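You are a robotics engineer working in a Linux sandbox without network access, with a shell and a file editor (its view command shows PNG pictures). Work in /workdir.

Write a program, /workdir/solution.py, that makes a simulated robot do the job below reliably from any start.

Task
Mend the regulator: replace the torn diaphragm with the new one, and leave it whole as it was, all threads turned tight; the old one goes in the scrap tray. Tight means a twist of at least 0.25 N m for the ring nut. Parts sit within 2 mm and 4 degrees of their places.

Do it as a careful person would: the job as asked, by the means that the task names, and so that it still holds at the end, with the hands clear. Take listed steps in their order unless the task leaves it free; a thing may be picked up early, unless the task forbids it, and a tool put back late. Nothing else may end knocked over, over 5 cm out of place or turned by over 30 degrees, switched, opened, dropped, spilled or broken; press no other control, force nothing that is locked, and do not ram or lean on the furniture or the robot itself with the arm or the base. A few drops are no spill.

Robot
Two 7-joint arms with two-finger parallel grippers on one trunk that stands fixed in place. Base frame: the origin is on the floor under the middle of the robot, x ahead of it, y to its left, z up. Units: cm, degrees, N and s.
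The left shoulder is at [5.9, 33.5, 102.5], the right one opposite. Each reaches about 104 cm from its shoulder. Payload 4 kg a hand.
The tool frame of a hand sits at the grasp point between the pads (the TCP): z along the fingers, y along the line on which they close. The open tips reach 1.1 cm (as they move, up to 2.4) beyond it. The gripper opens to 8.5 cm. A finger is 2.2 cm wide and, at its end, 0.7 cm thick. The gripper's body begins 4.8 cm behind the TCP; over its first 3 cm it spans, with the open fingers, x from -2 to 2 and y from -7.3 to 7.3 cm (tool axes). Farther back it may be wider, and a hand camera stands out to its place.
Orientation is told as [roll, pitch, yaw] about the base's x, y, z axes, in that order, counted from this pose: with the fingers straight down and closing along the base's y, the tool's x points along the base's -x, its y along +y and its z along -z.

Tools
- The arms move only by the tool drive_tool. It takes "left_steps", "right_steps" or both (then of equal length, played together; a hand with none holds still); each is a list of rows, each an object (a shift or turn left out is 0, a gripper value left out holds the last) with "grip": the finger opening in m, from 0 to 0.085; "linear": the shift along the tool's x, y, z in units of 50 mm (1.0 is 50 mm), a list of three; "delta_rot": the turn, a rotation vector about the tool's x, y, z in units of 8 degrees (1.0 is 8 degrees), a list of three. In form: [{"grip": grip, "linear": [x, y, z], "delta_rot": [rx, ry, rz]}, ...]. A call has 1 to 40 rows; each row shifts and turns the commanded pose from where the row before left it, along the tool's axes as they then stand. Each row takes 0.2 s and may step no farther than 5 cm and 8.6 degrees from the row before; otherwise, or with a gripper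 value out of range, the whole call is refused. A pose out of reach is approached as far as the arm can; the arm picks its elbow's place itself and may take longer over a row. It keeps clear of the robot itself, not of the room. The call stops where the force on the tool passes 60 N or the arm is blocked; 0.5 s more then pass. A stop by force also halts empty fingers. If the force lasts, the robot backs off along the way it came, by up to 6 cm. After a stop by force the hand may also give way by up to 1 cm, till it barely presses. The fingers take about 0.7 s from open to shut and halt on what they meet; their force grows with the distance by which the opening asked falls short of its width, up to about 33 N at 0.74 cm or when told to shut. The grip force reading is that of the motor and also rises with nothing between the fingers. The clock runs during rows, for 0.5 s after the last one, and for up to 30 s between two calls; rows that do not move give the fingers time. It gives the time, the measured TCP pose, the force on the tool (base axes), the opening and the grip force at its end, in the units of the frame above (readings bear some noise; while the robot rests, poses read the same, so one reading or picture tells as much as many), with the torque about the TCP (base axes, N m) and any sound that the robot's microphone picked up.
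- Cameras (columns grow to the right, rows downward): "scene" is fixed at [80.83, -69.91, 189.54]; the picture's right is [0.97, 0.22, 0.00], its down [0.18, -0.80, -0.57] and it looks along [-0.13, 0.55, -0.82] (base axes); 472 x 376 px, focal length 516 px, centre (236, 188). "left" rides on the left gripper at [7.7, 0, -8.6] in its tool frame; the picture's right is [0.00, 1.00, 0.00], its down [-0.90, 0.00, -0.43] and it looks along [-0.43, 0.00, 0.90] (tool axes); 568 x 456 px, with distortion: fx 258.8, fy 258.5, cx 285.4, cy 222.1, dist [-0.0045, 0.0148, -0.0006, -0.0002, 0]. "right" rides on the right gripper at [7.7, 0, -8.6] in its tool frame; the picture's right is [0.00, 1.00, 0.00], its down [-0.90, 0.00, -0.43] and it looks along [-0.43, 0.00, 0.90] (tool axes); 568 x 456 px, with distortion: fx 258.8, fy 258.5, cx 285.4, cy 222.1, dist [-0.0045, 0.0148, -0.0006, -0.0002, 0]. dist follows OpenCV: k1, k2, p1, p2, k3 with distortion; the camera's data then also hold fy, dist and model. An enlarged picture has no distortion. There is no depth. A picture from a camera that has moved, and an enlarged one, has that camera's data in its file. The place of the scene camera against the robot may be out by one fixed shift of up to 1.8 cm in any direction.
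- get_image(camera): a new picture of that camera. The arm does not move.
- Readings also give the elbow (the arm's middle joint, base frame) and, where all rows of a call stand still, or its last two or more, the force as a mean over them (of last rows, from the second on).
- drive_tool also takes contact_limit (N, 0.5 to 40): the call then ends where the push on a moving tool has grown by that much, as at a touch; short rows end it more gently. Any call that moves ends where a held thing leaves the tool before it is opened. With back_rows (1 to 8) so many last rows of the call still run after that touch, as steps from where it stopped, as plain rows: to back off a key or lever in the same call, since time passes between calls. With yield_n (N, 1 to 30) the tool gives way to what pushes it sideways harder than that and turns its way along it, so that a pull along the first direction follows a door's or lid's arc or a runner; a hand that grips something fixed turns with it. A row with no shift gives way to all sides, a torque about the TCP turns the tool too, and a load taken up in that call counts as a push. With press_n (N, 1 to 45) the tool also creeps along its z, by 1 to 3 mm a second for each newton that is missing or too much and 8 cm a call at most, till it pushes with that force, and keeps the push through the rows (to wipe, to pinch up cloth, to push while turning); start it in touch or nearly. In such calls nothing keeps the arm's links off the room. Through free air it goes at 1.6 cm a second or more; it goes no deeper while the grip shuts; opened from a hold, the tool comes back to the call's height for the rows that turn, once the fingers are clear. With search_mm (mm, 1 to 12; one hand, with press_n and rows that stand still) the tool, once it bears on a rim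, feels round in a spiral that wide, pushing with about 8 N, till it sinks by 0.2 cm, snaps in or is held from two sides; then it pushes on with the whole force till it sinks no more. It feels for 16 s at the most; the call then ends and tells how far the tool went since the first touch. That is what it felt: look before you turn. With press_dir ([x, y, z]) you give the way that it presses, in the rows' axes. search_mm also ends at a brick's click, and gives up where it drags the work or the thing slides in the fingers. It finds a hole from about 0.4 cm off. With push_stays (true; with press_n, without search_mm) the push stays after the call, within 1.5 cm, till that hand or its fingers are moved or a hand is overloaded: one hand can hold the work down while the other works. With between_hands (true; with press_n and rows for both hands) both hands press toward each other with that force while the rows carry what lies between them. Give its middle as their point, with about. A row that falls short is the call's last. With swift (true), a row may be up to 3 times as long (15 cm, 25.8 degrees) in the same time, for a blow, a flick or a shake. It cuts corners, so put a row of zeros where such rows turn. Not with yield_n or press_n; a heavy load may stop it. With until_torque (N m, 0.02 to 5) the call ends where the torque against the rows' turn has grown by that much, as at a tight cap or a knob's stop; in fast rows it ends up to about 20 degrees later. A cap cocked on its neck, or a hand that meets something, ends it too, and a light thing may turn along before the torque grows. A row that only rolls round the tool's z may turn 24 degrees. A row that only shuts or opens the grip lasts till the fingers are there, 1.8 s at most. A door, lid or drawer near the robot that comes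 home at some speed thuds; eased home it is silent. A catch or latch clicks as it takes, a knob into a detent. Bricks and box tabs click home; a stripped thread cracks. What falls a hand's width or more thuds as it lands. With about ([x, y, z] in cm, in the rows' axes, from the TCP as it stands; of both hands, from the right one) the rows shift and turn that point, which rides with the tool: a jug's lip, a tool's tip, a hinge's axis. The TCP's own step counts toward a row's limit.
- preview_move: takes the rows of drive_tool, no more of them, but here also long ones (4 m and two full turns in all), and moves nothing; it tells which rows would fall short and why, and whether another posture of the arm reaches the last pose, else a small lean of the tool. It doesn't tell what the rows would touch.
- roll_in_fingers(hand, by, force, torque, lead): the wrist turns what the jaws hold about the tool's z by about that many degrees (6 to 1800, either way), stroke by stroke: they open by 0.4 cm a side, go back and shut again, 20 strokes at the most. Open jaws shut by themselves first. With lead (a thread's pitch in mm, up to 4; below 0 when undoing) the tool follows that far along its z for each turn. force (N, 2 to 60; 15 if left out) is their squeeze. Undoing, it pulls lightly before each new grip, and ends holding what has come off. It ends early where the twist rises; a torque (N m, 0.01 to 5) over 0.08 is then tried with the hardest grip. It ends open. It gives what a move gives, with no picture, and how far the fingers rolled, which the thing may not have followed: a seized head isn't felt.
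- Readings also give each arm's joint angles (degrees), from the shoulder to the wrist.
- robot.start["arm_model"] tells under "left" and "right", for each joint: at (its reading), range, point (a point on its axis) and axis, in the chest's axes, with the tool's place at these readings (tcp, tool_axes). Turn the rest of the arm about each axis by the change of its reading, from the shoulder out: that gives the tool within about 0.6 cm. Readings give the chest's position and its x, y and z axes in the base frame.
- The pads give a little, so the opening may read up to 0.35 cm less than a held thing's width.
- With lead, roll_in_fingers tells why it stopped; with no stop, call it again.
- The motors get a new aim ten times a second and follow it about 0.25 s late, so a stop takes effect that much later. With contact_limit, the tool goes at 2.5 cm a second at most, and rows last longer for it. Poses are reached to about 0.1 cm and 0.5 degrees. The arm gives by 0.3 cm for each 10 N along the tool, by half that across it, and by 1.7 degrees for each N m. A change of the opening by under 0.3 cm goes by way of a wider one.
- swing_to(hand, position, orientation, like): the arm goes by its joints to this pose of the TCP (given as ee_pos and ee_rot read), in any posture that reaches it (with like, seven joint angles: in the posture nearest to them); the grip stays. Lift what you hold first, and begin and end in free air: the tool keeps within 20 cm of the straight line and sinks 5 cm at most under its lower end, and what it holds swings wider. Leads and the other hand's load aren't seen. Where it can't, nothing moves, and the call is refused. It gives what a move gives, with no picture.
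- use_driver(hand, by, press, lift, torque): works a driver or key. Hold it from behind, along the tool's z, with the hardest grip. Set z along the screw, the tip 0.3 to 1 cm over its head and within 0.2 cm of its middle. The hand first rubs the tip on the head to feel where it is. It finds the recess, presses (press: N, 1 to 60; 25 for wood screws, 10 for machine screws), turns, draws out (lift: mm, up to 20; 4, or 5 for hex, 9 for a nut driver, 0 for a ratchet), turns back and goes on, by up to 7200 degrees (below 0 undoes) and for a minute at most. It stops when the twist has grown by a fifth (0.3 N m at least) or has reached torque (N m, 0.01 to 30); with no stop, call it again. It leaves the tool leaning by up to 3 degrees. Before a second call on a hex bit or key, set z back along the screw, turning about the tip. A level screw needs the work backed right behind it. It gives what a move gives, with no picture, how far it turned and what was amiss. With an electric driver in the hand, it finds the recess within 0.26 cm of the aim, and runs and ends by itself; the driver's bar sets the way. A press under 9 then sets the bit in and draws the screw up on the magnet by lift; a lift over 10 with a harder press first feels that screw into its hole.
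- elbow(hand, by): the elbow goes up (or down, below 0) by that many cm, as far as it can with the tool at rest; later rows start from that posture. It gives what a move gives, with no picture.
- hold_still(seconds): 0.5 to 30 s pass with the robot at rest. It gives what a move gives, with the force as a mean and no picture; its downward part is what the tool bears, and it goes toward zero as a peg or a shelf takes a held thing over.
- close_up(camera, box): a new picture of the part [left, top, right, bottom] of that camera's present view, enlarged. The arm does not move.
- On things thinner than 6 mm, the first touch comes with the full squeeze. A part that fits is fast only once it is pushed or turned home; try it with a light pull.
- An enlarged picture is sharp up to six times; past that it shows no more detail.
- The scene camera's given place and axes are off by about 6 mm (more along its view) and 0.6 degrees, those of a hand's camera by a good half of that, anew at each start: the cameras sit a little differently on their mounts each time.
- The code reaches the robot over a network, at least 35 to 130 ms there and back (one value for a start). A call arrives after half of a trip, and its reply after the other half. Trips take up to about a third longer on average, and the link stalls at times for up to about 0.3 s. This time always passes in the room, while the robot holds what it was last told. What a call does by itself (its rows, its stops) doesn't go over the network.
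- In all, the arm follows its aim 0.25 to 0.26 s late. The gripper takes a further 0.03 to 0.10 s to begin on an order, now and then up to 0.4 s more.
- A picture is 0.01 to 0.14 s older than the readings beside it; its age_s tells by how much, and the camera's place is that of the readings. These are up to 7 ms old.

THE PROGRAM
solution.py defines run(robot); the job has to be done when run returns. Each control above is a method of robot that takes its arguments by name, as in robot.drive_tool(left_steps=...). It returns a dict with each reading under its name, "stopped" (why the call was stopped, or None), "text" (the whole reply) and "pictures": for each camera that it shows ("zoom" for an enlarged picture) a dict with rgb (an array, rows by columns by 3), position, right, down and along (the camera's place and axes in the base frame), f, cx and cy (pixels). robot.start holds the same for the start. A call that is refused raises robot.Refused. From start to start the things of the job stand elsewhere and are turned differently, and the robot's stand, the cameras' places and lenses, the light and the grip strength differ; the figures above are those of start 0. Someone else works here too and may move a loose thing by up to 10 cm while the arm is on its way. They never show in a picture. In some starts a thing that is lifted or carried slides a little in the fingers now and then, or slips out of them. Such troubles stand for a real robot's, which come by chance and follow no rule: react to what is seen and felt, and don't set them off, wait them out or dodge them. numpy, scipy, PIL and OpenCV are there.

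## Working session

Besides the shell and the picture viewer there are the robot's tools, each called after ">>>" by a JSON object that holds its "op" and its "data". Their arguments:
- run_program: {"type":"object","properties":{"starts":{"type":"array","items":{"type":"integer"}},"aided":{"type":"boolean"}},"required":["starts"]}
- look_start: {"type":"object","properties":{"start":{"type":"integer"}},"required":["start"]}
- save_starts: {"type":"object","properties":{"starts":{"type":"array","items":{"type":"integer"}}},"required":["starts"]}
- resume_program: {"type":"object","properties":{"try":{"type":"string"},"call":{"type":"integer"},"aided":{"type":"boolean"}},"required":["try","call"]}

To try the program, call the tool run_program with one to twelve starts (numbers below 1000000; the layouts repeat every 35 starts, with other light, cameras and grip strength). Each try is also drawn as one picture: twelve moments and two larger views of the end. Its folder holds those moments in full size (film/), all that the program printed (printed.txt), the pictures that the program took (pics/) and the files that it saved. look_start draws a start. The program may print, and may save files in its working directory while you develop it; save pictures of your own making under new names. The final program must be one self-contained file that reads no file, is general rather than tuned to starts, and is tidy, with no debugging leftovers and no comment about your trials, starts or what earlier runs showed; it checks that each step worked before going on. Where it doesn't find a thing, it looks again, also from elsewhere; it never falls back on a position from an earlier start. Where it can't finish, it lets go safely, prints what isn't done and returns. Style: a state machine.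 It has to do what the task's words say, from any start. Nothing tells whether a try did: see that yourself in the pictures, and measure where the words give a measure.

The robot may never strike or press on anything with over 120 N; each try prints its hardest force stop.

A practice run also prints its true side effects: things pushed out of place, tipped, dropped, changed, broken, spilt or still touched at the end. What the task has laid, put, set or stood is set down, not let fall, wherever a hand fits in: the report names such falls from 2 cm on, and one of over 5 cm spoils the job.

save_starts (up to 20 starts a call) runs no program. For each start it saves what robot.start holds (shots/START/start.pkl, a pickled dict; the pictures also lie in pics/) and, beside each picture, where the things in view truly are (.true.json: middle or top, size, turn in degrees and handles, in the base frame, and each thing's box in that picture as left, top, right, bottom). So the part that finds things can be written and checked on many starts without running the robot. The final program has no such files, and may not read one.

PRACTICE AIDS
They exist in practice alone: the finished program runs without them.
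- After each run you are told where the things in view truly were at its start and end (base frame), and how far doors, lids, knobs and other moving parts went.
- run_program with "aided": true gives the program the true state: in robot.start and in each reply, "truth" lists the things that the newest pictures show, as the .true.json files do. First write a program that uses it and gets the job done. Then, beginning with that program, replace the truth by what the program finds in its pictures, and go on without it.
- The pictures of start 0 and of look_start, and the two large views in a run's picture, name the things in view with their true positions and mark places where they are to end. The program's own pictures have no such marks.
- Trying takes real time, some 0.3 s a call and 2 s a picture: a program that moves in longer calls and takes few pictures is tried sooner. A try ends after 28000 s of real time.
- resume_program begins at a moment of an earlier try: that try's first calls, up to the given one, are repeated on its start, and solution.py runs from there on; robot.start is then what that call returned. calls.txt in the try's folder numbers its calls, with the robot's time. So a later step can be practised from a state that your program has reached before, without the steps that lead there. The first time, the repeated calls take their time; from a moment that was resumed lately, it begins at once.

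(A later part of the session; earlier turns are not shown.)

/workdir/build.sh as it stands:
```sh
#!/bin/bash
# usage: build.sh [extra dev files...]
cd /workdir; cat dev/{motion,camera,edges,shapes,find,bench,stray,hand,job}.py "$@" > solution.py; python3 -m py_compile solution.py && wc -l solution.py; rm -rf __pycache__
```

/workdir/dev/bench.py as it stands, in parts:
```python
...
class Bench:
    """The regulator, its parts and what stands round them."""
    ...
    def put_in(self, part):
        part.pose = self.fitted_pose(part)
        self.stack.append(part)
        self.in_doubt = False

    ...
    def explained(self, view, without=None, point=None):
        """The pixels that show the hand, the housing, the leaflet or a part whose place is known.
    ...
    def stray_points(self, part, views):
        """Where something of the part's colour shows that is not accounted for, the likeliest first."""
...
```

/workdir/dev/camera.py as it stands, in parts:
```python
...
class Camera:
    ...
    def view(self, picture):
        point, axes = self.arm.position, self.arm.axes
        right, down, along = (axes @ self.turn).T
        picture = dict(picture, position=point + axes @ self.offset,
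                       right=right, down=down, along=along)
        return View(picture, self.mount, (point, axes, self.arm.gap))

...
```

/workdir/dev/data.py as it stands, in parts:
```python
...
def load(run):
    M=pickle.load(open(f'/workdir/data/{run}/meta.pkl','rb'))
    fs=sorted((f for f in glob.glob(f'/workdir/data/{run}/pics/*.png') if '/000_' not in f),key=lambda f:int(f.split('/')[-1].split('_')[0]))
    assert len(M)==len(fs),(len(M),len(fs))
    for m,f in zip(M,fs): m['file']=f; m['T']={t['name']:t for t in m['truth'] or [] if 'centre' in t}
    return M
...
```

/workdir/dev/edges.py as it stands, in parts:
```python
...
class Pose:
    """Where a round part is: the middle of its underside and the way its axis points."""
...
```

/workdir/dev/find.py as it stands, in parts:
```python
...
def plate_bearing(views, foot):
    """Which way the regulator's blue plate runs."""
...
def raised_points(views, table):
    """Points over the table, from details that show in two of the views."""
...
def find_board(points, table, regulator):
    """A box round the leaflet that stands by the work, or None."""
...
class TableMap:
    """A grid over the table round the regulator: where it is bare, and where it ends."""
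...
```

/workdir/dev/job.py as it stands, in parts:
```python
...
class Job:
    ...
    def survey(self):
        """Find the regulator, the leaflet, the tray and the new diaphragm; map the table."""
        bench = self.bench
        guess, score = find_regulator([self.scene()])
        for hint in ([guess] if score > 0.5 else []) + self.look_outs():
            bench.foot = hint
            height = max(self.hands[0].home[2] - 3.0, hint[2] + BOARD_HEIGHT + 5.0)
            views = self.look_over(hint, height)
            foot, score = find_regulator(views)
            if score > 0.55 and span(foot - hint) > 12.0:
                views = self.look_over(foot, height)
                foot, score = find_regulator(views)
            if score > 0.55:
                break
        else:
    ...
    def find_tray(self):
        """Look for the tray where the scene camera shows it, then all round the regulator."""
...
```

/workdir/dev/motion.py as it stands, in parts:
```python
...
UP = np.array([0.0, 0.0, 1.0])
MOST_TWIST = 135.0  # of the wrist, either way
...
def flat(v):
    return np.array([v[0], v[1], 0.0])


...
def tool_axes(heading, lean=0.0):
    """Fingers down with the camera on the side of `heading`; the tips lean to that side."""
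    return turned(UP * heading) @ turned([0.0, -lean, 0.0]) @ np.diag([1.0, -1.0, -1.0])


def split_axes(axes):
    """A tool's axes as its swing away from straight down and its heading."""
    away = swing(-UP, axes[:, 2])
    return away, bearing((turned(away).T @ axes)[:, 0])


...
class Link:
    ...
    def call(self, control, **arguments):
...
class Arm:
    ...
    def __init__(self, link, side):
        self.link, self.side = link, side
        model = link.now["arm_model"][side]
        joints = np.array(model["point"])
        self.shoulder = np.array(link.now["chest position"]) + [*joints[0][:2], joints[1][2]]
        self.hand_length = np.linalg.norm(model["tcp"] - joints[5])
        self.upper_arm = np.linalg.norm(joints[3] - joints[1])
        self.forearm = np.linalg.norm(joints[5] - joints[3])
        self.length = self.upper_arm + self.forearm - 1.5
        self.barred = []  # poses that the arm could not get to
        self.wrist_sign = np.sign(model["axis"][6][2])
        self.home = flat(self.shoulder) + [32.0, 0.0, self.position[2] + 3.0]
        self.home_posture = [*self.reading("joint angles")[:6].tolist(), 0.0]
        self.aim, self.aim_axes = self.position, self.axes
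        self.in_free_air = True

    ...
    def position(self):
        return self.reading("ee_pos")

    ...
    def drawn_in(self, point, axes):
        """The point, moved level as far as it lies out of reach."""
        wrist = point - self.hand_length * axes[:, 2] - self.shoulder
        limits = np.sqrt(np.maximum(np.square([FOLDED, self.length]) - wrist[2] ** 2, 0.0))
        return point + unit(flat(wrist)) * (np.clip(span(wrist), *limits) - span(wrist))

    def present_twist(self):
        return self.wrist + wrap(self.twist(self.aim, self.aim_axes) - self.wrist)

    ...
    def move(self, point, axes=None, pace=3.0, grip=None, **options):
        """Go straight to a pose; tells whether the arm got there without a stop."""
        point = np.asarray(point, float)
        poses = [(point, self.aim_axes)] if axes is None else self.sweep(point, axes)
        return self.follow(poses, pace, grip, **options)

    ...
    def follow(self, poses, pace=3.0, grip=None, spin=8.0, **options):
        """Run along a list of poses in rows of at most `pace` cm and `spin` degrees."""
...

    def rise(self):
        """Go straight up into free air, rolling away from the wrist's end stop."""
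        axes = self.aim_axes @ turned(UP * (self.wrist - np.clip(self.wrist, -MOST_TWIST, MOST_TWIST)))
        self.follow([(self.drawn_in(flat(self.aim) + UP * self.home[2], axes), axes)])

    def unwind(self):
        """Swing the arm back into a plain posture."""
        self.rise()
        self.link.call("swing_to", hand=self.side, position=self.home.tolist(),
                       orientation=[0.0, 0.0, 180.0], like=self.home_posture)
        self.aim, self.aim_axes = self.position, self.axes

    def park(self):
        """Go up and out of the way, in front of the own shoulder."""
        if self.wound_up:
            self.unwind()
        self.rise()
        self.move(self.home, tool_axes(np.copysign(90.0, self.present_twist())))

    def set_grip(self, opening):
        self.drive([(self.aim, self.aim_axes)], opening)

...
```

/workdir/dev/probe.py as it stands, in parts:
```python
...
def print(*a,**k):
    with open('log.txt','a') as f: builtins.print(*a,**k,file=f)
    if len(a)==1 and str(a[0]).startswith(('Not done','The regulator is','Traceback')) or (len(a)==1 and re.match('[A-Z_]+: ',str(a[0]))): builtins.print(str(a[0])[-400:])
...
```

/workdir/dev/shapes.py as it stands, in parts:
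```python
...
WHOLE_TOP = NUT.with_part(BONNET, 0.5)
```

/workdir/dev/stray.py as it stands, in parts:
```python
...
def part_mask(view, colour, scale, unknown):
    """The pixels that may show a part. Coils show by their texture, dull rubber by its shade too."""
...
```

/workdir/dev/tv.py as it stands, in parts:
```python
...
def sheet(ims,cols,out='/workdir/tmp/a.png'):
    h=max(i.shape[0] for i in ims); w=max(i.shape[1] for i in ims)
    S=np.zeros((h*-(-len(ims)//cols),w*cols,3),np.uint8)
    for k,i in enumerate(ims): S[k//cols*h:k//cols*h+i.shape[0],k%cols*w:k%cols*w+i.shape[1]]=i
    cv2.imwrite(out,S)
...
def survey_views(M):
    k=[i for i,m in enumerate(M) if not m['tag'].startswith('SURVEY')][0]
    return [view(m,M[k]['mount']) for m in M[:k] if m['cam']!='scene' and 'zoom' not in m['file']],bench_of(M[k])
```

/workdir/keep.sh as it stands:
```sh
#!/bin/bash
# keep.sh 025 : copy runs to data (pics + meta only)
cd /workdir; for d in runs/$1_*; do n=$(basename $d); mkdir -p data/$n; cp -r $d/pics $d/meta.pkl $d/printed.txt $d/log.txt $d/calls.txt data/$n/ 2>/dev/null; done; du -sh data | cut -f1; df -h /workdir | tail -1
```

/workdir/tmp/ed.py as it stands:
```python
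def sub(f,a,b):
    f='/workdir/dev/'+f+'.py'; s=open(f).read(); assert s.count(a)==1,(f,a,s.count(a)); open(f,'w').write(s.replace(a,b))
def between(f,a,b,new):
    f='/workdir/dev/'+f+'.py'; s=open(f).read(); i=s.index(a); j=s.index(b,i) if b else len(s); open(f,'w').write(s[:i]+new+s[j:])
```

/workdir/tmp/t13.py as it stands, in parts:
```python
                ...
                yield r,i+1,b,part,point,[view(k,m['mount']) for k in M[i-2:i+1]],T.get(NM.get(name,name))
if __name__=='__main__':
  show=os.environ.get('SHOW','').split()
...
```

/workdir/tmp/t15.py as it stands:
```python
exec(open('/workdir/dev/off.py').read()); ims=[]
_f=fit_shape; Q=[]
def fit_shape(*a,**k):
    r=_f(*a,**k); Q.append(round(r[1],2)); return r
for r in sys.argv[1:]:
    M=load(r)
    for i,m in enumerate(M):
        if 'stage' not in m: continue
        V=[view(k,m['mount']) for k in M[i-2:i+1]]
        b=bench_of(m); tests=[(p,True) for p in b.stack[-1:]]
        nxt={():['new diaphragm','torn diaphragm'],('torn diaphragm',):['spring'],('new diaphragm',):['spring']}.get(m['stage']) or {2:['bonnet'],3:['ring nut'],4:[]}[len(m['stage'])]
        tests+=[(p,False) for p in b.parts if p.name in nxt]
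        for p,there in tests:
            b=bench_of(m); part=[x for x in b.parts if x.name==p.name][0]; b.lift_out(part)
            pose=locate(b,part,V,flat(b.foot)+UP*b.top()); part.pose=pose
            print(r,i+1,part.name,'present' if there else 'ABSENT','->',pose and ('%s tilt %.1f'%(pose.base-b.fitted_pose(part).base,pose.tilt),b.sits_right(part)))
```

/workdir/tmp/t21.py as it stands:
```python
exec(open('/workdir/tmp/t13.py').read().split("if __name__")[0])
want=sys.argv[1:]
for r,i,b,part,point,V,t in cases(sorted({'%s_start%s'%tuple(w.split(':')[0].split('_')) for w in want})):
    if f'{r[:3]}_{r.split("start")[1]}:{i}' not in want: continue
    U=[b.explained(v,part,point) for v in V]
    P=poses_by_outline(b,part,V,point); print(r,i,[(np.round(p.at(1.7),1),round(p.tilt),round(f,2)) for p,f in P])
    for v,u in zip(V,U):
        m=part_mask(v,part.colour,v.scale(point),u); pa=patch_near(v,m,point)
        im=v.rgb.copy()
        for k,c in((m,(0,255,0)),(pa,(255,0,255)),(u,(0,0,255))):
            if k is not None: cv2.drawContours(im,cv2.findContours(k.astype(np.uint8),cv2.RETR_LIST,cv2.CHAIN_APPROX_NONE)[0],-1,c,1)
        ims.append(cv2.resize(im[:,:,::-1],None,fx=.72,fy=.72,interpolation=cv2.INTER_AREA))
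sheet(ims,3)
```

View /workdir/runs/033_start17/film.png

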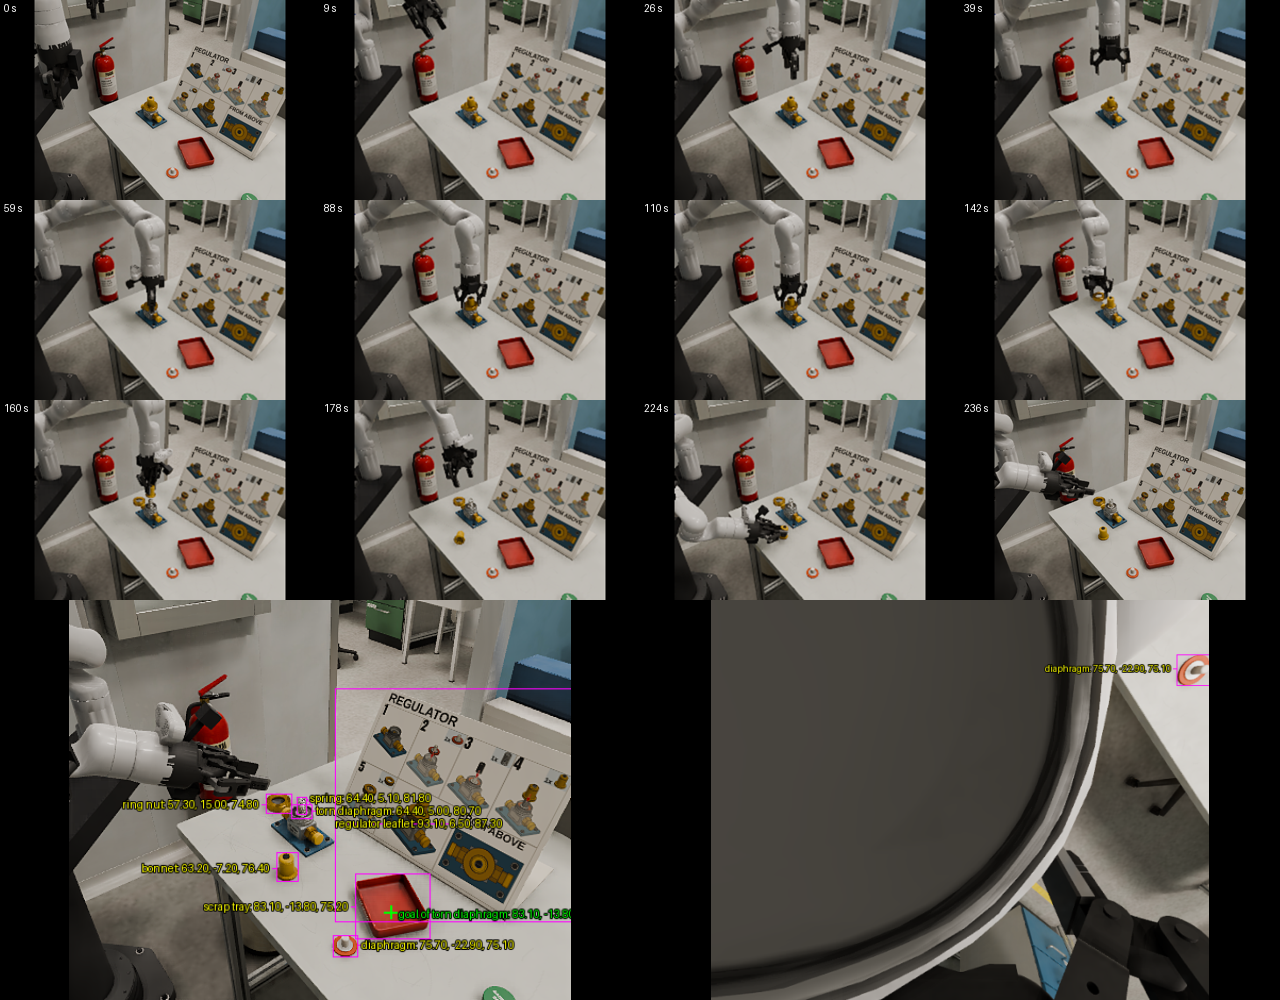

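```bash
cd /workdir; export OMP_NUM_THREADS=1; cat > tmp/e.py <<'E'
from ed import *
between('motion','    def rise(self):','    def set_grip(','''    def rise(self):
        """Go up into free air and bring the tool upright, rolling away from the wrist's end stop."""
        excess = self.wrist - np.clip(self.wrist, -MOST_TWIST, MOST_TWIST)
        axes = tool_axes(split_axes(self.aim_axes)[1] - excess)
        self.follow([(self.drawn_in(flat(self.aim) + UP * self.free_height, axes), axes)])

    def unwind(self):
        """Swing the arm back into a plain posture."""
        self.rise()
        self.link.call("swing_to", hand=self.side, position=self.home.tolist(),
                       orientation=[0.0, 0.0, 180.0], like=self.home_posture)
        self.aim, self.aim_axes = self.position, self.axes

    def park(self):
        """Go up and out of the way, in front of the own shoulder."""
        self.rise()
        axes = tool_axes(np.copysign(90.0, self.present_twist()))
        if self.wound_up or not self.move(self.home, axes):
            self.unwind()

''')
sub('motion','''        self.home = flat(self.shoulder) + [32.0, 0.0, self.position[2] + 3.0]
''','''        self.free_height = max(self.position[2], self.shoulder[2]) + 4.0
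        self.home = flat(self.shoulder) + [30.0, 0.0, self.free_height + 8.0]
''')
sub('job',"self.hands[0].home[2] - 3.0, hint","self.hands[0].free_height - 4.0, hint")
E
cd tmp && python3 e.py; cd ..; python3 tmp/t15.py 029_start2 029_start5 | cut -c1-150; python3 tmp/t21.py 033_1:21 033_1:47 033_1:26 033_1:17
```

```text
029_start2 16 ring nut present -> ('[-0.03  0.   -0.45] tilt 0.8', True)
029_start2 20 bonnet present -> ('[-0.03  0.03  0.1 ] tilt 0.1', True)
029_start2 20 ring nut ABSENT -> ('[ 8.92  3.93 -6.01] tilt 0.8', False)
029_start2 24 spring present -> ('[-0.01 -0.01  0.19] tilt 0.3', True)
029_start2 24 bonnet ABSENT -> ('[12.78 -4.01 -5.95] tilt 0.3', False)
029_start2 28 torn diaphragm present -> ('[0.05 0.02 0.09] tilt 0.3', True)
029_start2 28 spring ABSENT -> None
029_start2 33 new diaphragm ABSENT -> None
029_start2 33 torn diaphragm ABSENT -> None
029_start2 46 new diaphragm present -> ('[-0.07 -0.    0.12] tilt 0.4', True)
029_start2 46 spring ABSENT -> ('[ 4.07  6.82 -6.1 ] tilt 0.0', False)
029_start2 51 spring present -> ('[-0.03  0.11  0.19] tilt 0.1', True)
029_start2 51 bonnet ABSENT -> ('[12.77 -4.03 -5.88] tilt 0.3', False)
029_start2 58 bonnet present -> ('[-0.05 -0.    0.08] tilt 0.2', True)
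029_start2 58 ring nut ABSENT -> ('[ 8.92  3.94 -6.02] tilt 0.8', False)
029_start2 65 ring nut present -> ('[-0.02  0.01  0.13] tilt 1.0', True)
029_start5 16 ring nut present -> ('[ 0.    0.   -0.69] tilt 0.4', True)
029_start5 20 bonnet present -> ('[ 0.04 -0.03 -0.11] tilt 0.5', True)
029_start5 20 ring nut ABSENT -> ('[ 8.14  6.96 -6.43] tilt 1.2', False)
029_start5 24 spring present -> ('[-0.1   0.05 -0.07] tilt 2.4', True)
029_start5 24 bonnet ABSENT -> None
029_start5 28 torn diaphragm present -> ('[ 0.04 -0.01 -0.09] tilt 0.4', True)
029_start5 28 spring ABSENT -> ('[ 2.16  7.93 -6.32] tilt 9.0', False)
029_start5 33 new diaphragm ABSENT -> None
029_start5 33 torn diaphragm ABSENT -> None
029_start5 59 new diaphragm present -> ('[ 0.09 -0.02  0.06] tilt 2.4', True)
029_start5 59 spring ABSENT -> ('[ 2.17  7.93 -6.35] tilt 6.0', False)
029_start5 64 spring present -> ('[-0.02 -0.   -0.05] tilt 1.4', True)
029_start5 64 bonnet ABSENT -> None
029_start5 78 bonnet present -> ('[ 0.04  0.   -0.08] tilt 1.0', True)
029_start5 78 ring nut ABSENT -> ('[ 8.07  6.89 -6.28] tilt 1.9', False)
029_start5 85 ring nut present -> ('[-0.   -0.02 -0.04] tilt 0.3', True)
033_start1 17 [(array([46.8, 44.4, 82.8]), 12, np.float64(0.55)), (array([46.5, 44.8, 83.7]), 13, np.float64(0.47)), (array([46.5, 44.8, 84. ]), 18, np.float64(0.46))]
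033_start1 21 [(array([46.5, 40.1, 75.7]), 0, np.float64(0.05)), (array([46.5, 40.1, 96.9]), 0, np.float64(0.0)), (array([46.5, 40.1, 96.9]), 40, np.float64(0.0)), (array([46.5, 40.1, 96.9]), 40, np.float64(0.0))]
033_start1 26 [(array([46.9, 48.6, 75.7]), 0, np.float64(0.34)), (array([46.8, 47.5, 78.5]), 138, np.float64(0.28)), (array([46.8, 47.7, 77.3]), 2, np.float64(0.28)), (array([46.8, 47.7, 78.5]), 25, np.float64(0.27))]
033_start1 47 [(array([46.8, 40.1, 75.7]), 0, np.float64(0.05)), (array([46.8, 40.1, 89.3]), 0, np.float64(0.0)), (array([46.8, 40.1, 89.3]), 40, np.float64(0.0)), (array([46.8, 40.1, 89.3]), 40, np.float64(0.0))]
```

View /workdir/tmp/a.png

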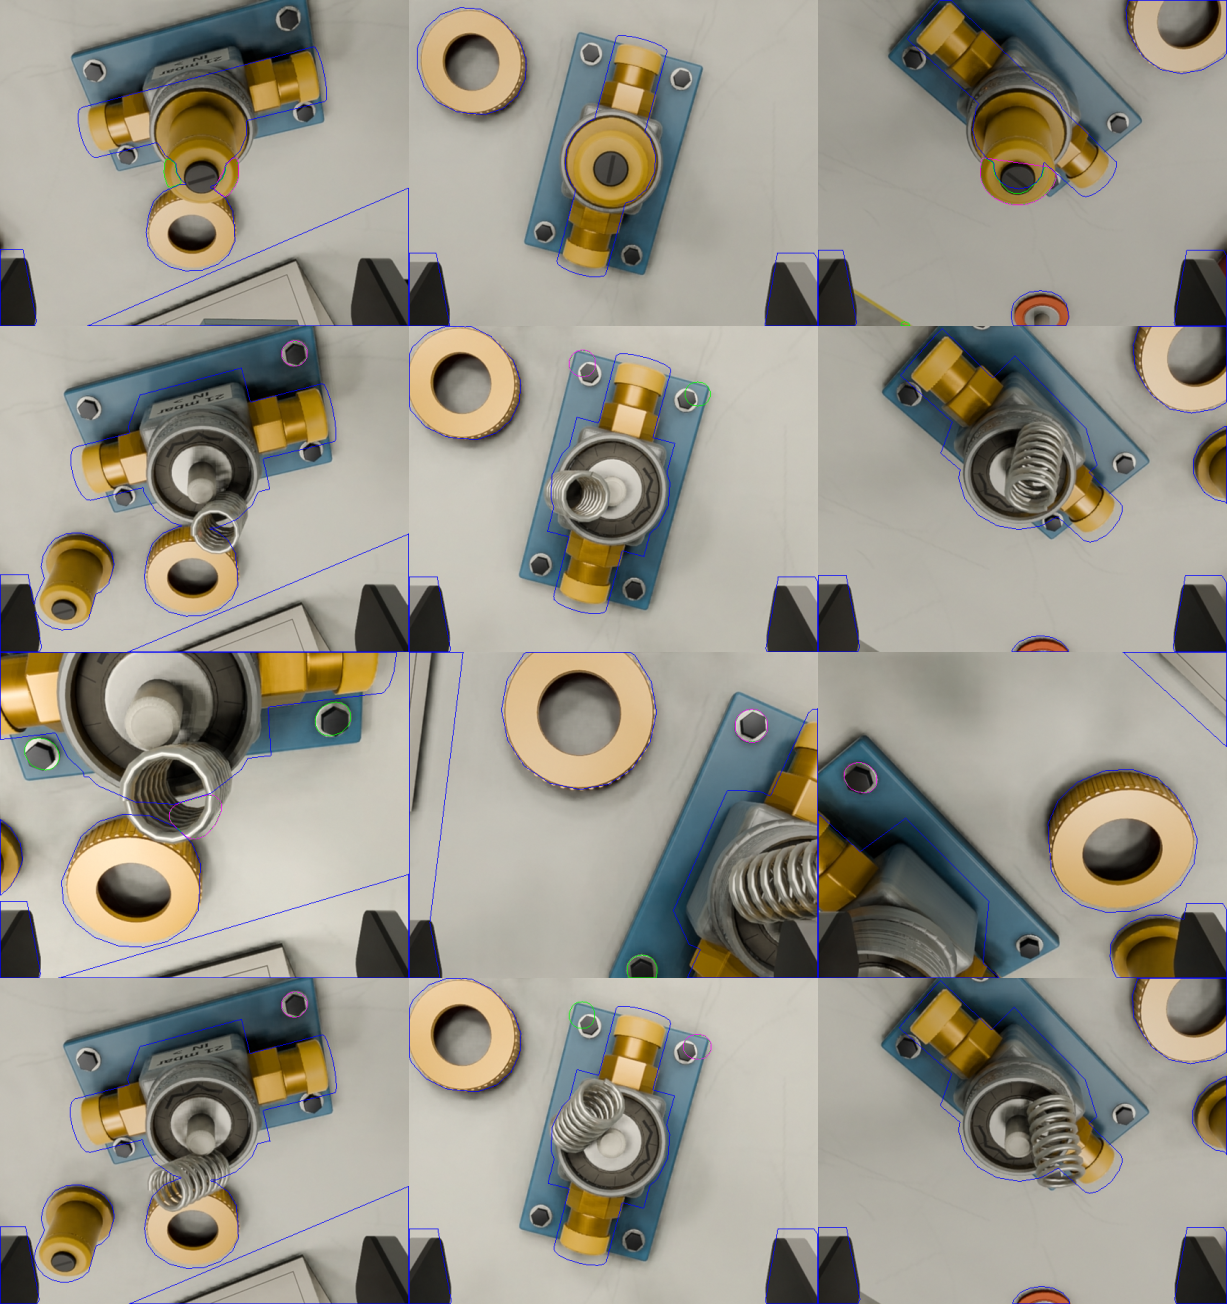

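```bash
cd /workdir; ./build.sh dev/probe.py; python3 -c "import solution"
```

```text
2145 solution.py
```

>>> {"op": "run_program", "data": {"starts": [35,36,37,38,39,40,41,42,43,44], "aided": true}}

```text
start 35: the program ran to its end; ended at 398 s after 237 calls; force stops 0; side effects: none; picture: runs/034_start35/film.png
truly, at the start (base frame, cm): diaphragm middle [64.0, 6.0, 75.1], turned -63.0 degrees; bonnet middle [57.3, -2.1, 82.3], turned -45.0 degrees; ring nut middle [57.3, -2.1, 80.2], turned -45.0 degrees; scrap tray top [74.4, -18.2, 74.4], turned -59.0 degrees; scrap tray middle [74.4, -18.2, 75.2], turned -59.0 degrees; regulator leaflet middle [87.8, 9.3, 87.3], turned -34.0 degrees
truly, at the end (base frame, cm): diaphragm middle [57.3, -2.1, 80.7], turned -63.0 degrees; bonnet middle [57.3, -2.1, 82.3], turned -46.0 degrees; ring nut middle [57.3, -2.1, 80.2], turned -36.0 degrees; torn diaphragm middle [74.3, -18.2, 75.5], turned -45.0 degrees; scrap tray top [74.4, -18.2, 74.4], turned -59.0 degrees
truly, parts that move: brown kit box inner wall turns from 90 (shut) to 0 (open) degrees: 0 at the start, 0 to 0 on the way, 0 at the end; brown kit box wall top turns from 90 (shut) to 0 (open) degrees: -0 at the start, -0 to -0 on the way, -0 at the end; brown kit box front wall turns from 90 (shut) to 0 (open) degrees: -0 at the start, -0 to -0 on the way, -0 at the end
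The regulator is mended.

start 36: the program ran to its end; ended at 403 s after 230 calls; force stops 0; side effects: none; picture: runs/034_start36/film.png
truly, at the start (base frame, cm): diaphragm middle [61.1, 32.2, 75.1], turned -88.0 degrees; bonnet middle [47.0, 44.0, 82.3], turned 0.0 degrees; ring nut middle [47.0, 44.0, 80.2], turned 0.0 degrees; scrap tray top [70.6, 49.5, 74.4], turned 21.0 degrees; regulator leaflet middle [62.0, 72.3, 87.3], turned 14.0 degrees
truly, at the end (base frame, cm): bonnet middle [47.0, 44.0, 82.3], turned 1.0 degrees; ring nut middle [47.0, 44.0, 80.2], turned -172.0 degrees; torn diaphragm middle [70.4, 49.5, 75.5], turned 0.0 degrees; scrap tray top [70.6, 49.5, 74.4], turned 21.0 degrees
truly, parts that move: brown kit box inner wall turns from 90 (shut) to 0 (open) degrees: 0 at the start, 0 to 0 on the way, 0 at the end; brown kit box wall top turns from 90 (shut) to 0 (open) degrees: -0 at the start, -0 to -0 on the way, -0 at the end; brown kit box left front ear turns from 90 (shut) to 0 (open) degrees: -0 at the start, -0 to -0 on the way, -0 at the end; brown kit box front wall turns from 90 (shut) to 0 (open) degrees: -0 at the start, -0 to -0 on the way, -0 at the end
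The regulator is mended.

start 37: the program ran to its end; ended at 415 s after 239 calls; force stops 0; side effects: none; picture: runs/034_start37/film.png
truly, at the start (base frame, cm): diaphragm middle [67.4, -20.6, 75.1], turned 65.0 degrees; bonnet middle [57.3, -2.1, 82.3], turned -45.0 degrees; ring nut middle [57.3, -2.1, 80.2], turned -45.0 degrees; scrap tray top [88.1, -20.4, 74.4], turned -30.0 degrees; regulator leaflet middle [91.8, 5.6, 87.3], turned -46.0 degrees
truly, at the end (base frame, cm): diaphragm middle [57.3, -2.1, 80.7], turned 63.0 degrees; bonnet middle [57.2, -2.1, 82.3], turned -135.0 degrees; ring nut middle [57.3, -2.1, 80.2], turned -36.0 degrees; torn diaphragm middle [88.1, -20.5, 75.5], turned -60.0 degrees; scrap tray top [88.1, -20.4, 74.4], turned -30.0 degrees
truly, parts that move: brown kit box inner wall turns from 90 (shut) to 0 (open) degrees: 0 at the start, 0 to 0 on the way, 0 at the end; brown kit box wall top turns from 90 (shut) to 0 (open) degrees: -0 at the start, -0 to -0 on the way, -0 at the end; brown kit box front wall turns from 90 (shut) to 0 (open) degrees: -0 at the start, -0 to -0 on the way, -0 at the end; brown kit box left front ear turns from 90 (shut) to 0 (open) degrees: -0 at the start, -0 to -0 on the way, -0 at the end
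The regulator is mended.

start 38: the program ran to its end; ended at 473 s after 265 calls; force stops 0; side effects: none; picture: runs/034_start38/film.png
truly, at the start (base frame, cm): diaphragm middle [59.1, 16.6, 75.1], turned -38.0 degrees; bonnet middle [64.3, 4.9, 82.3], turned -45.0 degrees; ring nut middle [64.3, 4.9, 80.2], turned -45.0 degrees; scrap tray top [75.5, -19.1, 74.4], turned 47.0 degrees
truly, at the end (base frame, cm): bonnet middle [64.3, 4.9, 82.3], turned -45.0 degrees; ring nut middle [64.3, 4.9, 80.2], turned -38.0 degrees; torn diaphragm middle [75.6, -19.0, 75.5], turned -45.0 degrees; scrap tray top [75.5, -19.1, 74.4], turned 47.0 degrees
truly, parts that move: brown kit box inner wall turns from 90 (shut) to 0 (open) degrees: 0 at the start, 0 to 0 on the way, 0 at the end; brown kit box front wall turns from 90 (shut) to 0 (open) degrees: -0 at the start, -0 to -0 on the way, -0 at the end
The regulator is mended.

start 39: the program ran to its end; ended at 541 s after 299 calls; force stops 0; side effects: none; picture: runs/034_start39/film.png
truly, at the start (base frame, cm): diaphragm middle [66.2, -6.8, 75.1], turned 107.0 degrees; bonnet middle [64.3, 5.0, 82.3], turned -45.0 degrees; ring nut middle [64.3, 5.0, 80.2], turned -45.0 degrees; scrap tray top [74.7, -15.2, 74.4], turned -42.0 degrees
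truly, at the end (base frame, cm): bonnet middle [64.4, 5.0, 82.3], turned -47.0 degrees; ring nut middle [64.3, 5.0, 80.2], turned 96.0 degrees; torn diaphragm middle [74.7, -15.3, 75.5], turned -45.0 degrees; scrap tray top [74.7, -15.2, 74.4], turned -42.0 degrees
truly, parts that move: brown kit box inner wall turns from 90 (shut) to 0 (open) degrees: 0 at the start, 0 to 0 on the way, 0 at the end; brown kit box wall top turns from 90 (shut) to 0 (open) degrees: -0 at the start, -0 to -0 on the way, -0 at the end
FIT: the bonnet is not in the fingers
The regulator is mended.

start 40: the program ran to its end; ended at 532 s after 294 calls; force stops 0; side effects: none; picture: runs/034_start40/film.png
truly, at the start (base frame, cm): diaphragm middle [71.0, -20.5, 75.1], turned -146.0 degrees; bonnet middle [64.3, 5.0, 82.3], turned -45.0 degrees; ring nut middle [64.3, 5.0, 80.2], turned -45.0 degrees; scrap tray top [77.6, -7.6, 74.4], turned -44.0 degrees
truly, at the end (base frame, cm): bonnet middle [64.3, 5.0, 82.3], turned -46.0 degrees; ring nut middle [64.3, 5.0, 80.2], turned -23.0 degrees; torn diaphragm middle [77.6, -7.7, 75.5], turned -45.0 degrees; scrap tray top [77.6, -7.6, 74.4], turned -44.0 degrees
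truly, parts that move: brown kit box inner wall turns from 90 (shut) to 0 (open) degrees: 0 at the start, 0 to 0 on the way, 0 at the end; brown kit box wall top turns from 90 (shut) to 0 (open) degrees: -0 at the start, -0 to -0 on the way, -0 at the end; brown kit box right front ear turns from 90 (shut) to 0 (open) degrees: -0 at the start, -0 to -0 on the way, -0 at the end
LAY_ASIDE: the new diaphragm is not where it was
The regulator is mended.

start 41: the program ran to its end; ended at 66 s after 35 calls; force stops 0; side effects: none; picture: runs/034_start41/film.png
truly, at the start (base frame, cm): diaphragm middle [67.0, -15.9, 75.1], turned -137.0 degrees; bonnet middle [64.3, 4.9, 82.3], turned -45.0 degrees; ring nut middle [64.3, 4.9, 80.2], turned -45.0 degrees; scrap tray top [84.7, -8.9, 74.4], turned -98.0 degrees
truly, at the end (base frame, cm): diaphragm middle [67.0, -15.9, 75.1], turned -137.0 degrees; bonnet middle [64.3, 4.9, 82.3], turned -45.0 degrees; ring nut middle [64.3, 4.9, 80.2], turned -45.0 degrees; scrap tray top [84.7, -8.9, 74.4], turned -98.0 degrees
LAY_ASIDE: there is no way to move the new diaphragm
LAY_ASIDE: there is no way to move the new diaphragm
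LAY_ASIDE: there is no way to move the new diaphragm
Not done: the new diaphragm is not in its place; the torn diaphragm is not in the scrap tray; the ring nut is not tightened

start 42: the program ran to its end; ended at 504 s after 300 calls; force stops 0; side effects: none; picture: runs/034_start42/film.png
truly, at the start (base frame, cm): diaphragm middle [55.6, -9.5, 75.1], turned 0.0 degrees; bonnet middle [60.8, 1.4, 82.3], turned -45.0 degrees; ring nut middle [60.8, 1.4, 80.2], turned -45.0 degrees; scrap tray top [70.8, -15.8, 74.4], turned -51.0 degrees; scrap tray middle [70.8, -15.8, 75.2], turned -51.0 degrees
truly, at the end (base frame, cm): bonnet middle [60.8, 1.4, 82.3], turned -48.0 degrees; ring nut middle [60.8, 1.4, 80.2], turned 130.0 degrees; torn diaphragm middle [70.7, -15.9, 75.5], turned -38.0 degrees; scrap tray top [70.8, -15.8, 74.4], turned -51.0 degrees
truly, parts that move: brown kit box inner wall turns from 90 (shut) to 0 (open) degrees: 0 at the start, 0 to 0 on the way, 0 at the end
FIT: the bonnet is not in the fingers
The regulator is mended.

start 43: the program ran to its end; ended at 485 s after 285 calls; force stops 0; side effects: none; picture: runs/034_start43/film.png
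truly, at the start (base frame, cm): diaphragm middle [69.0, -19.0, 75.1], turned -146.0 degrees; bonnet middle [64.3, 5.0, 82.3], turned -45.0 degrees; ring nut middle [64.3, 5.0, 80.2], turned -45.0 degrees; scrap tray top [77.4, -4.8, 74.4], turned -132.0 degrees
truly, at the end (base frame, cm): bonnet middle [64.3, 5.0, 82.3], turned -44.0 degrees; ring nut middle [64.3, 5.0, 80.2], turned -23.0 degrees; torn diaphragm middle [77.6, -4.9, 75.5], turned -45.0 degrees; scrap tray top [77.4, -4.8, 74.4], turned -132.0 degrees
FIT: the new diaphragm is not where it was
The regulator is mended.

start 44: the program ran to its end; ended at 445 s after 262 calls; force stops 0; side effects: none; picture: runs/034_start44/film.png
truly, at the start (base frame, cm): diaphragm middle [71.8, 1.0, 75.1], turned -152.0 degrees; bonnet middle [60.8, 1.4, 82.3], turned -45.0 degrees; ring nut middle [60.8, 1.4, 80.2], turned -45.0 degrees; scrap tray top [74.7, -13.6, 74.4], turned 108.0 degrees
truly, at the end (base frame, cm): ring nut middle [60.8, 1.4, 80.2], turned -25.0 degrees; torn diaphragm middle [74.6, -13.7, 75.5], turned -45.0 degrees; scrap tray top [74.7, -13.6, 74.4], turned 108.0 degrees
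truly, parts that move: brown kit box inner wall turns from 90 (shut) to 0 (open) degrees: 0 at the start, 0 to 0 on the way, 0 at the end; brown kit box wall top turns from 90 (shut) to 0 (open) degrees: -0 at the start, -0 to -0 on the way, -0 at the end
The regulator is mended.
```

```bash
cd /workdir; ./keep.sh 034 >/dev/null; cat runs/034_start41/log.txt; for s in 35 38 39 40 42 43 44; do echo "== $s"; grep -v "fit#\|roll \|drop " runs/034_start$s/log.txt | tr '\n' ';' | tr -s ' ' | cut -c1-1500; echo; done
```

```text
0 SURVEY 
    fit#6 ring nut 2 q 0.28 d [0.43 0.12 0.08] tilt 0.0 err [-0.13  0.24  0.35] 
    fit#13 ring nut 7 q 0.82 d [ 0.18 -0.18 -0.33] tilt 0.0 err [0.05 0.05 0.02] [-0.08 -0.27  0.19  0.47  0.1   0.06]
39 LAY_ASIDE new diaphragm
LAY_ASIDE: there is no way to move the new diaphragm
39 LAY_ASIDE new diaphragm
LAY_ASIDE: there is no way to move the new diaphragm
39 LAY_ASIDE new diaphragm
LAY_ASIDE: there is no way to move the new diaphragm
39 LAY_ASIDE new diaphragm
Not done: the new diaphragm is not in its place; the torn diaphragm is not in the scrap tray; the ring nut is not tightened
cpu 23
== 35
0 SURVEY ;38 UNSCREW ;128 LAY_ASIDE ring nut; lower 0.07;141 LAY_ASIDE bonnet; lower -0.02;163 LAY_ASIDE spring; lower 0.03;183 SCRAP ; lower -0.07;206 FIT new diaphragm; lower -0.01;227 FIT spring; lower 1.50;256 FIT bonnet; lower 0.03;277 FIT ring nut; lower 2.73;303 TIGHTEN ;387 CHECK ;392 DONE ;The regulator is mended.;cpu 14;

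== 38
0 SURVEY ;42 UNSCREW ;132 LAY_ASIDE ring nut; lower 0.02;145 LAY_ASIDE bonnet; lower -0.03;168 LAY_ASIDE spring; lower 0.05;186 SCRAP ; lower -0.05;254 FIT new diaphragm; lower 0.77;284 FIT spring; lower 1.53;312 FIT bonnet; lower 0.33;341 FIT ring nut; lower 0.09;366 TIGHTEN ;461 CHECK ;466 DONE ;The regulator is mended.;cpu 17;

== 39
0 SURVEY ;44 UNSCREW ;133 LAY_ASIDE ring nut; lower 0.09;149 LAY_ASIDE bonnet; lower -0.06;171 LAY_ASIDE spring; lower 0.03;195 SCRAP ; lower -0.05;258 FIT new diaphragm; lower 0.66;283 FIT spring; lower -0.03;320 FIT bonnet;FIT: the bonnet is not in the fingers;334 SEARCH bonnet; LOCATE#42 bonnet at [60.91 -4.69 74.49] -> (array([60.67, -4.78, 76.33]), 'tilt 0') true ([60.7, -4.8, 76.4], 0) 3.7s;366 FIT bonnet; lower 0.49; ! 405.6 ['the right tool went since the first touch: [-0.11, -0.06, -0.4]', 'stopped in row 3 (right hand): it sank and bears again, or is held from two sides; the commanded pose is now t'];410 FIT ring nut; lower 0.06;435 TIGHTEN ;528 CHECK ;534 DONE ;The regulator is mended.;cpu 22;

== 40
0 SURVEY ;41 LAY_ASIDE new diaphragm;LAY_ASIDE: the new diaphragm is not where it was;91 SEARCH new diaphragm; LOCATE#29 new diaphragm at [74.23 -2.8 74.55] -> None true ([71.0, -20.5, 75.1], 0) 0.8s; LOCATE#32 new diaphragm at [ 70.84 -20.18 74.55] -> (array([ 70.94, -20.52, 75.12]), 'tilt 0') true ([71.0, -20.5, 75.1], 0) 2.4s;126 UNSCREW ;223 LAY_ASIDE ring nut; lower 0.07;236 LAY_ASIDE bonnet; lower -0.05;260 LAY_ASIDE spring; lower 0.01;281 SCRAP ; lower -0.05;305 FIT new diaphragm; lower 0.76;344 FIT spring; lower -0.06;381 FIT bonnet; lower -0.02;407 FIT ring nut; lower 0.09;434 TIGHTEN ;519 CHECK ;524 DONE ;The regulator is mended.;cpu 23;

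== 42
0 SURVEY ;38 UNSCREW ;126 LAY_ASIDE ring nut; lower 0.01;141 LAY_ASIDE bonnet; lower -0.02;161 LAY_ASIDE spring; lower -0.22;180 SCRAP ; lower -0.11;240 FIT new diaphragm; lower 0.74;265 FIT spring; lower 1.59;293 FIT bonnet; ! 303.1 ['stopped in row 7 (right hand): the held thing left the tool; the commanded pose is now the measured one'];FIT: the bonnet is not in the fingers;307 SEARCH bonnet; LOCATE#42 bonnet at [52.19 -2.54 74.51] -> (array([52.15, -2.62, 76.26]), 'tilt 0') true ([52.1, -2.6, 76.4], 0) 4.0s;326 RECHECK spring; LOCATE#45 spring at [60.81 1.43 81.71] -> (array([60.8 , 1.51, 81.93]), 'tilt 0') true ([60.8, 1.5, 81.8], 0) 0.9s;347 FIT bonnet; lower 0.00;373 FIT ring nut; lower 0.09;399 TIGHTEN ;493 CHECK ;497 DONE ;The regulator is mended.;cpu 23;

== 43
0 SURVEY ;40 UNSCREW ;127 LAY_ASIDE ring nut; lower -0.03;140 LAY_ASIDE bonnet; lower -0.05;163 LAY_ASIDE spring; lower 0.02;183 SCRAP ; lower -0.02;207 FIT new diaphragm;FIT: the new diaphragm is not where it was;250 SEARCH new diaphragm; LOCATE#34 new diaphragm at [ 72.94 -25.67 74.52] -> (array([ 73.12, -25.76, 75.21]), 'tilt 0') true ([73.1, -25.8, 75.1], 0) 2.8s;270 FIT new diaphragm; lower 0.05;298 FIT spring; lower 1.52;336 FIT bonnet; lower 0.35;365 FIT ring nut; lower 0.10;388 TIGHTEN ;473 CHECK ;478 DONE ;The regulator is mended.;cpu 21;

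== 44
0 SURVEY ;39 UNSCREW ;127 LAY_ASIDE ring nut; lower 0.11;140 LAY_ASIDE bonnet; lower -0.01;163 LAY_ASIDE spring; lower 0.03;182 SCRAP ; lower -0.05;243 FIT new diaphragm; lower 0.03;264 FIT spring; lower -0.05;287 FIT bonnet; lower 0.27;324 FIT ring nut; lower 0.07;350 TIGHTEN ;433 CHECK ;438 DONE ;The regulator is mended.;cpu 16;
```

```bash
cd /workdir; export OMP_NUM_THREADS=1; cat > tmp/t23.py <<'E'
exec(open('/workdir/dev/off.py').read()); ims=[]
for r in sys.argv[1:]:
    M=load(r); V,b=survey_views(M); b.new.pose=None; b.new.last_seen=b.foot; b.map=TableMap(V,b.foot)
    t=[m['T']['diaphragm']['centre'] for m in M if 'diaphragm' in m['T']][0]
    P=b.stray_points(b.new,V); print(r,t,[np.round(p[:2],1) for p in P[:6]])
    for v in V[:3]:
        m=part_mask(v,'orange',v.f/(v.position[2]-74),b.explained(v,b.new)); im=v.rgb[:,:,::-1].copy()
        cv2.drawContours(im,cv2.findContours(m.astype(np.uint8),cv2.RETR_LIST,cv2.CHAIN_APPROX_NONE)[0],-1,(0,255,0),1)
        ims.append(cv2.resize(im,None,fx=.8,fy=.8,interpolation=cv2.INTER_AREA))
sheet(ims[:9],3)
E
python3 tmp/t23.py 034_start41 034_start40
```

```text
Traceback (most recent call last):
  File "/workdir/tmp/t23.py", line 3, in <module>
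    M=load(r); V,b=survey_views(M); b.new.pose=None; b.new.last_seen=b.foot; b.map=TableMap(V,b.foot)
                   ~~~~~~~~~~~~^^^
  File "<string>", line 64, in survey_views
IndexError: list index out of range
```

View /workdir/tmp/a.png

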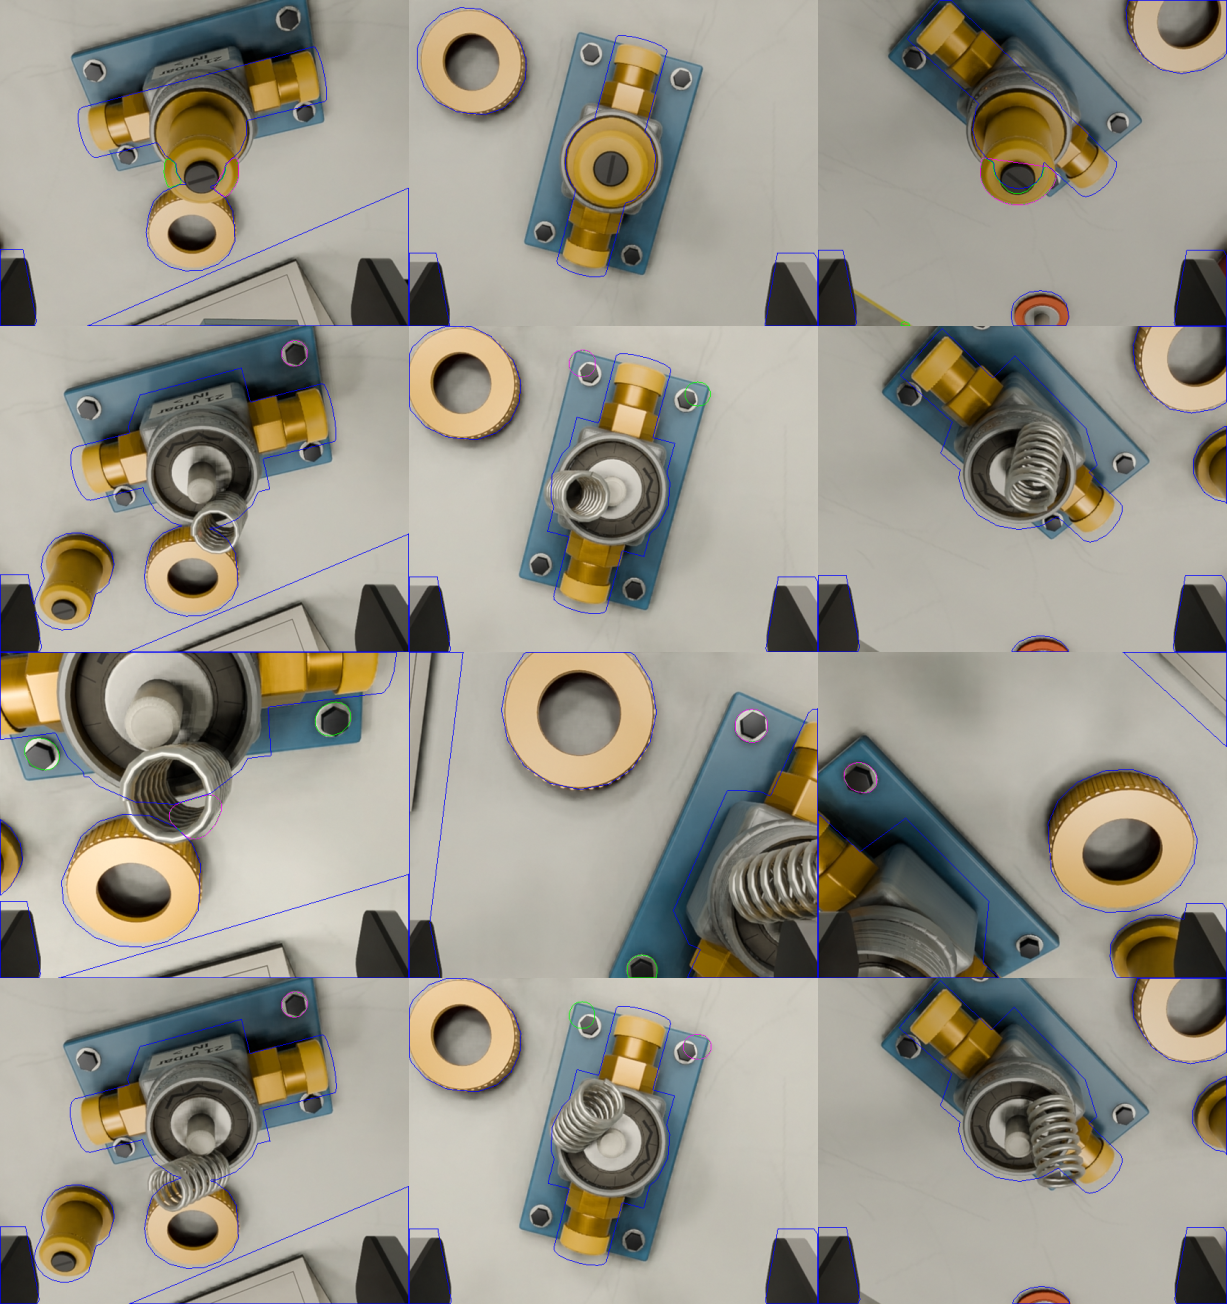

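```bash
cd /workdir; export OMP_NUM_THREADS=1; cat > tmp/t23.py <<'E'
exec(open('/workdir/dev/off.py').read()); ims=[]
def surveyed(r):
    M=[m for m in load(r) if m['tag'].startswith('SURVEY') and m['cam']!='scene']
    Z=[view(m) for m in M if 'zoom' in m['file']][-7:]; T={}
    for m in M: T.update(m['T'])
    mo=np.zeros(6); c=T['ring nut']['centre']; p,q=fit_shape(Z,WHOLE_TOP,Pose(np.array([c[0],c[1],79.4])),.3*np.eye(3),mount=mo)
    V=[view(m,mo) for m in M if 'zoom' not in m['file']]
    b=Bench(); b.foot=p.base-UP*5.4; b.board=find_board(raised_points(V,b.table),b.table,b.foot); b.yaw,b.map=plate_bearing(V,b.foot),TableMap(V,b.foot)
    for x in (b.old,b.spring,b.bonnet,b.nut): b.put_in(x)
    b.tray=max((find_tray(v,b.table,b.explained(v)) for v in V),key=lambda x:x[0])[1]; b.new.last_seen=b.foot
    return V,b,T
if __name__=='__main__':
  for r in sys.argv[1:]:
    V,b,T=surveyed(r)
    P=b.stray_points(b.new,V); print(r,T.get('diaphragm',{}).get('centre'),[np.round(p[:2],1) for p in P[:6]])
    for v in V[:3]:
        m=part_mask(v,'orange',v.f/(v.position[2]-74),b.explained(v,b.new)); im=v.rgb[:,:,::-1].copy()
        cv2.drawContours(im,cv2.findContours(m.astype(np.uint8),cv2.RETR_LIST,cv2.CHAIN_APPROX_NONE)[0],-1,(0,255,0),1)
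        ims.append(cv2.resize(im,None,fx=.8,fy=.8,interpolation=cv2.INTER_AREA))
  sheet(ims[:9],3)
E
python3 tmp/t23.py 034_start41 034_start40
```

```text
034_start41 [67.0, -15.9, 75.1] [array([81.5, -4.8]), array([ 67.1, -15.6]), array([ 67.1, -15.6]), array([ 67.1, -15.6]), array([ 67.1, -15.6]), array([ 67.1, -15.6])]
034_start40 [71.0, -20.5, 75.1] [array([73.5, -3.9]), array([73.5, -3.9]), array([73.5, -3.9]), array([73.5, -3.9]), array([73.5, -3.9]), array([ 70.8, -20.1])]
```

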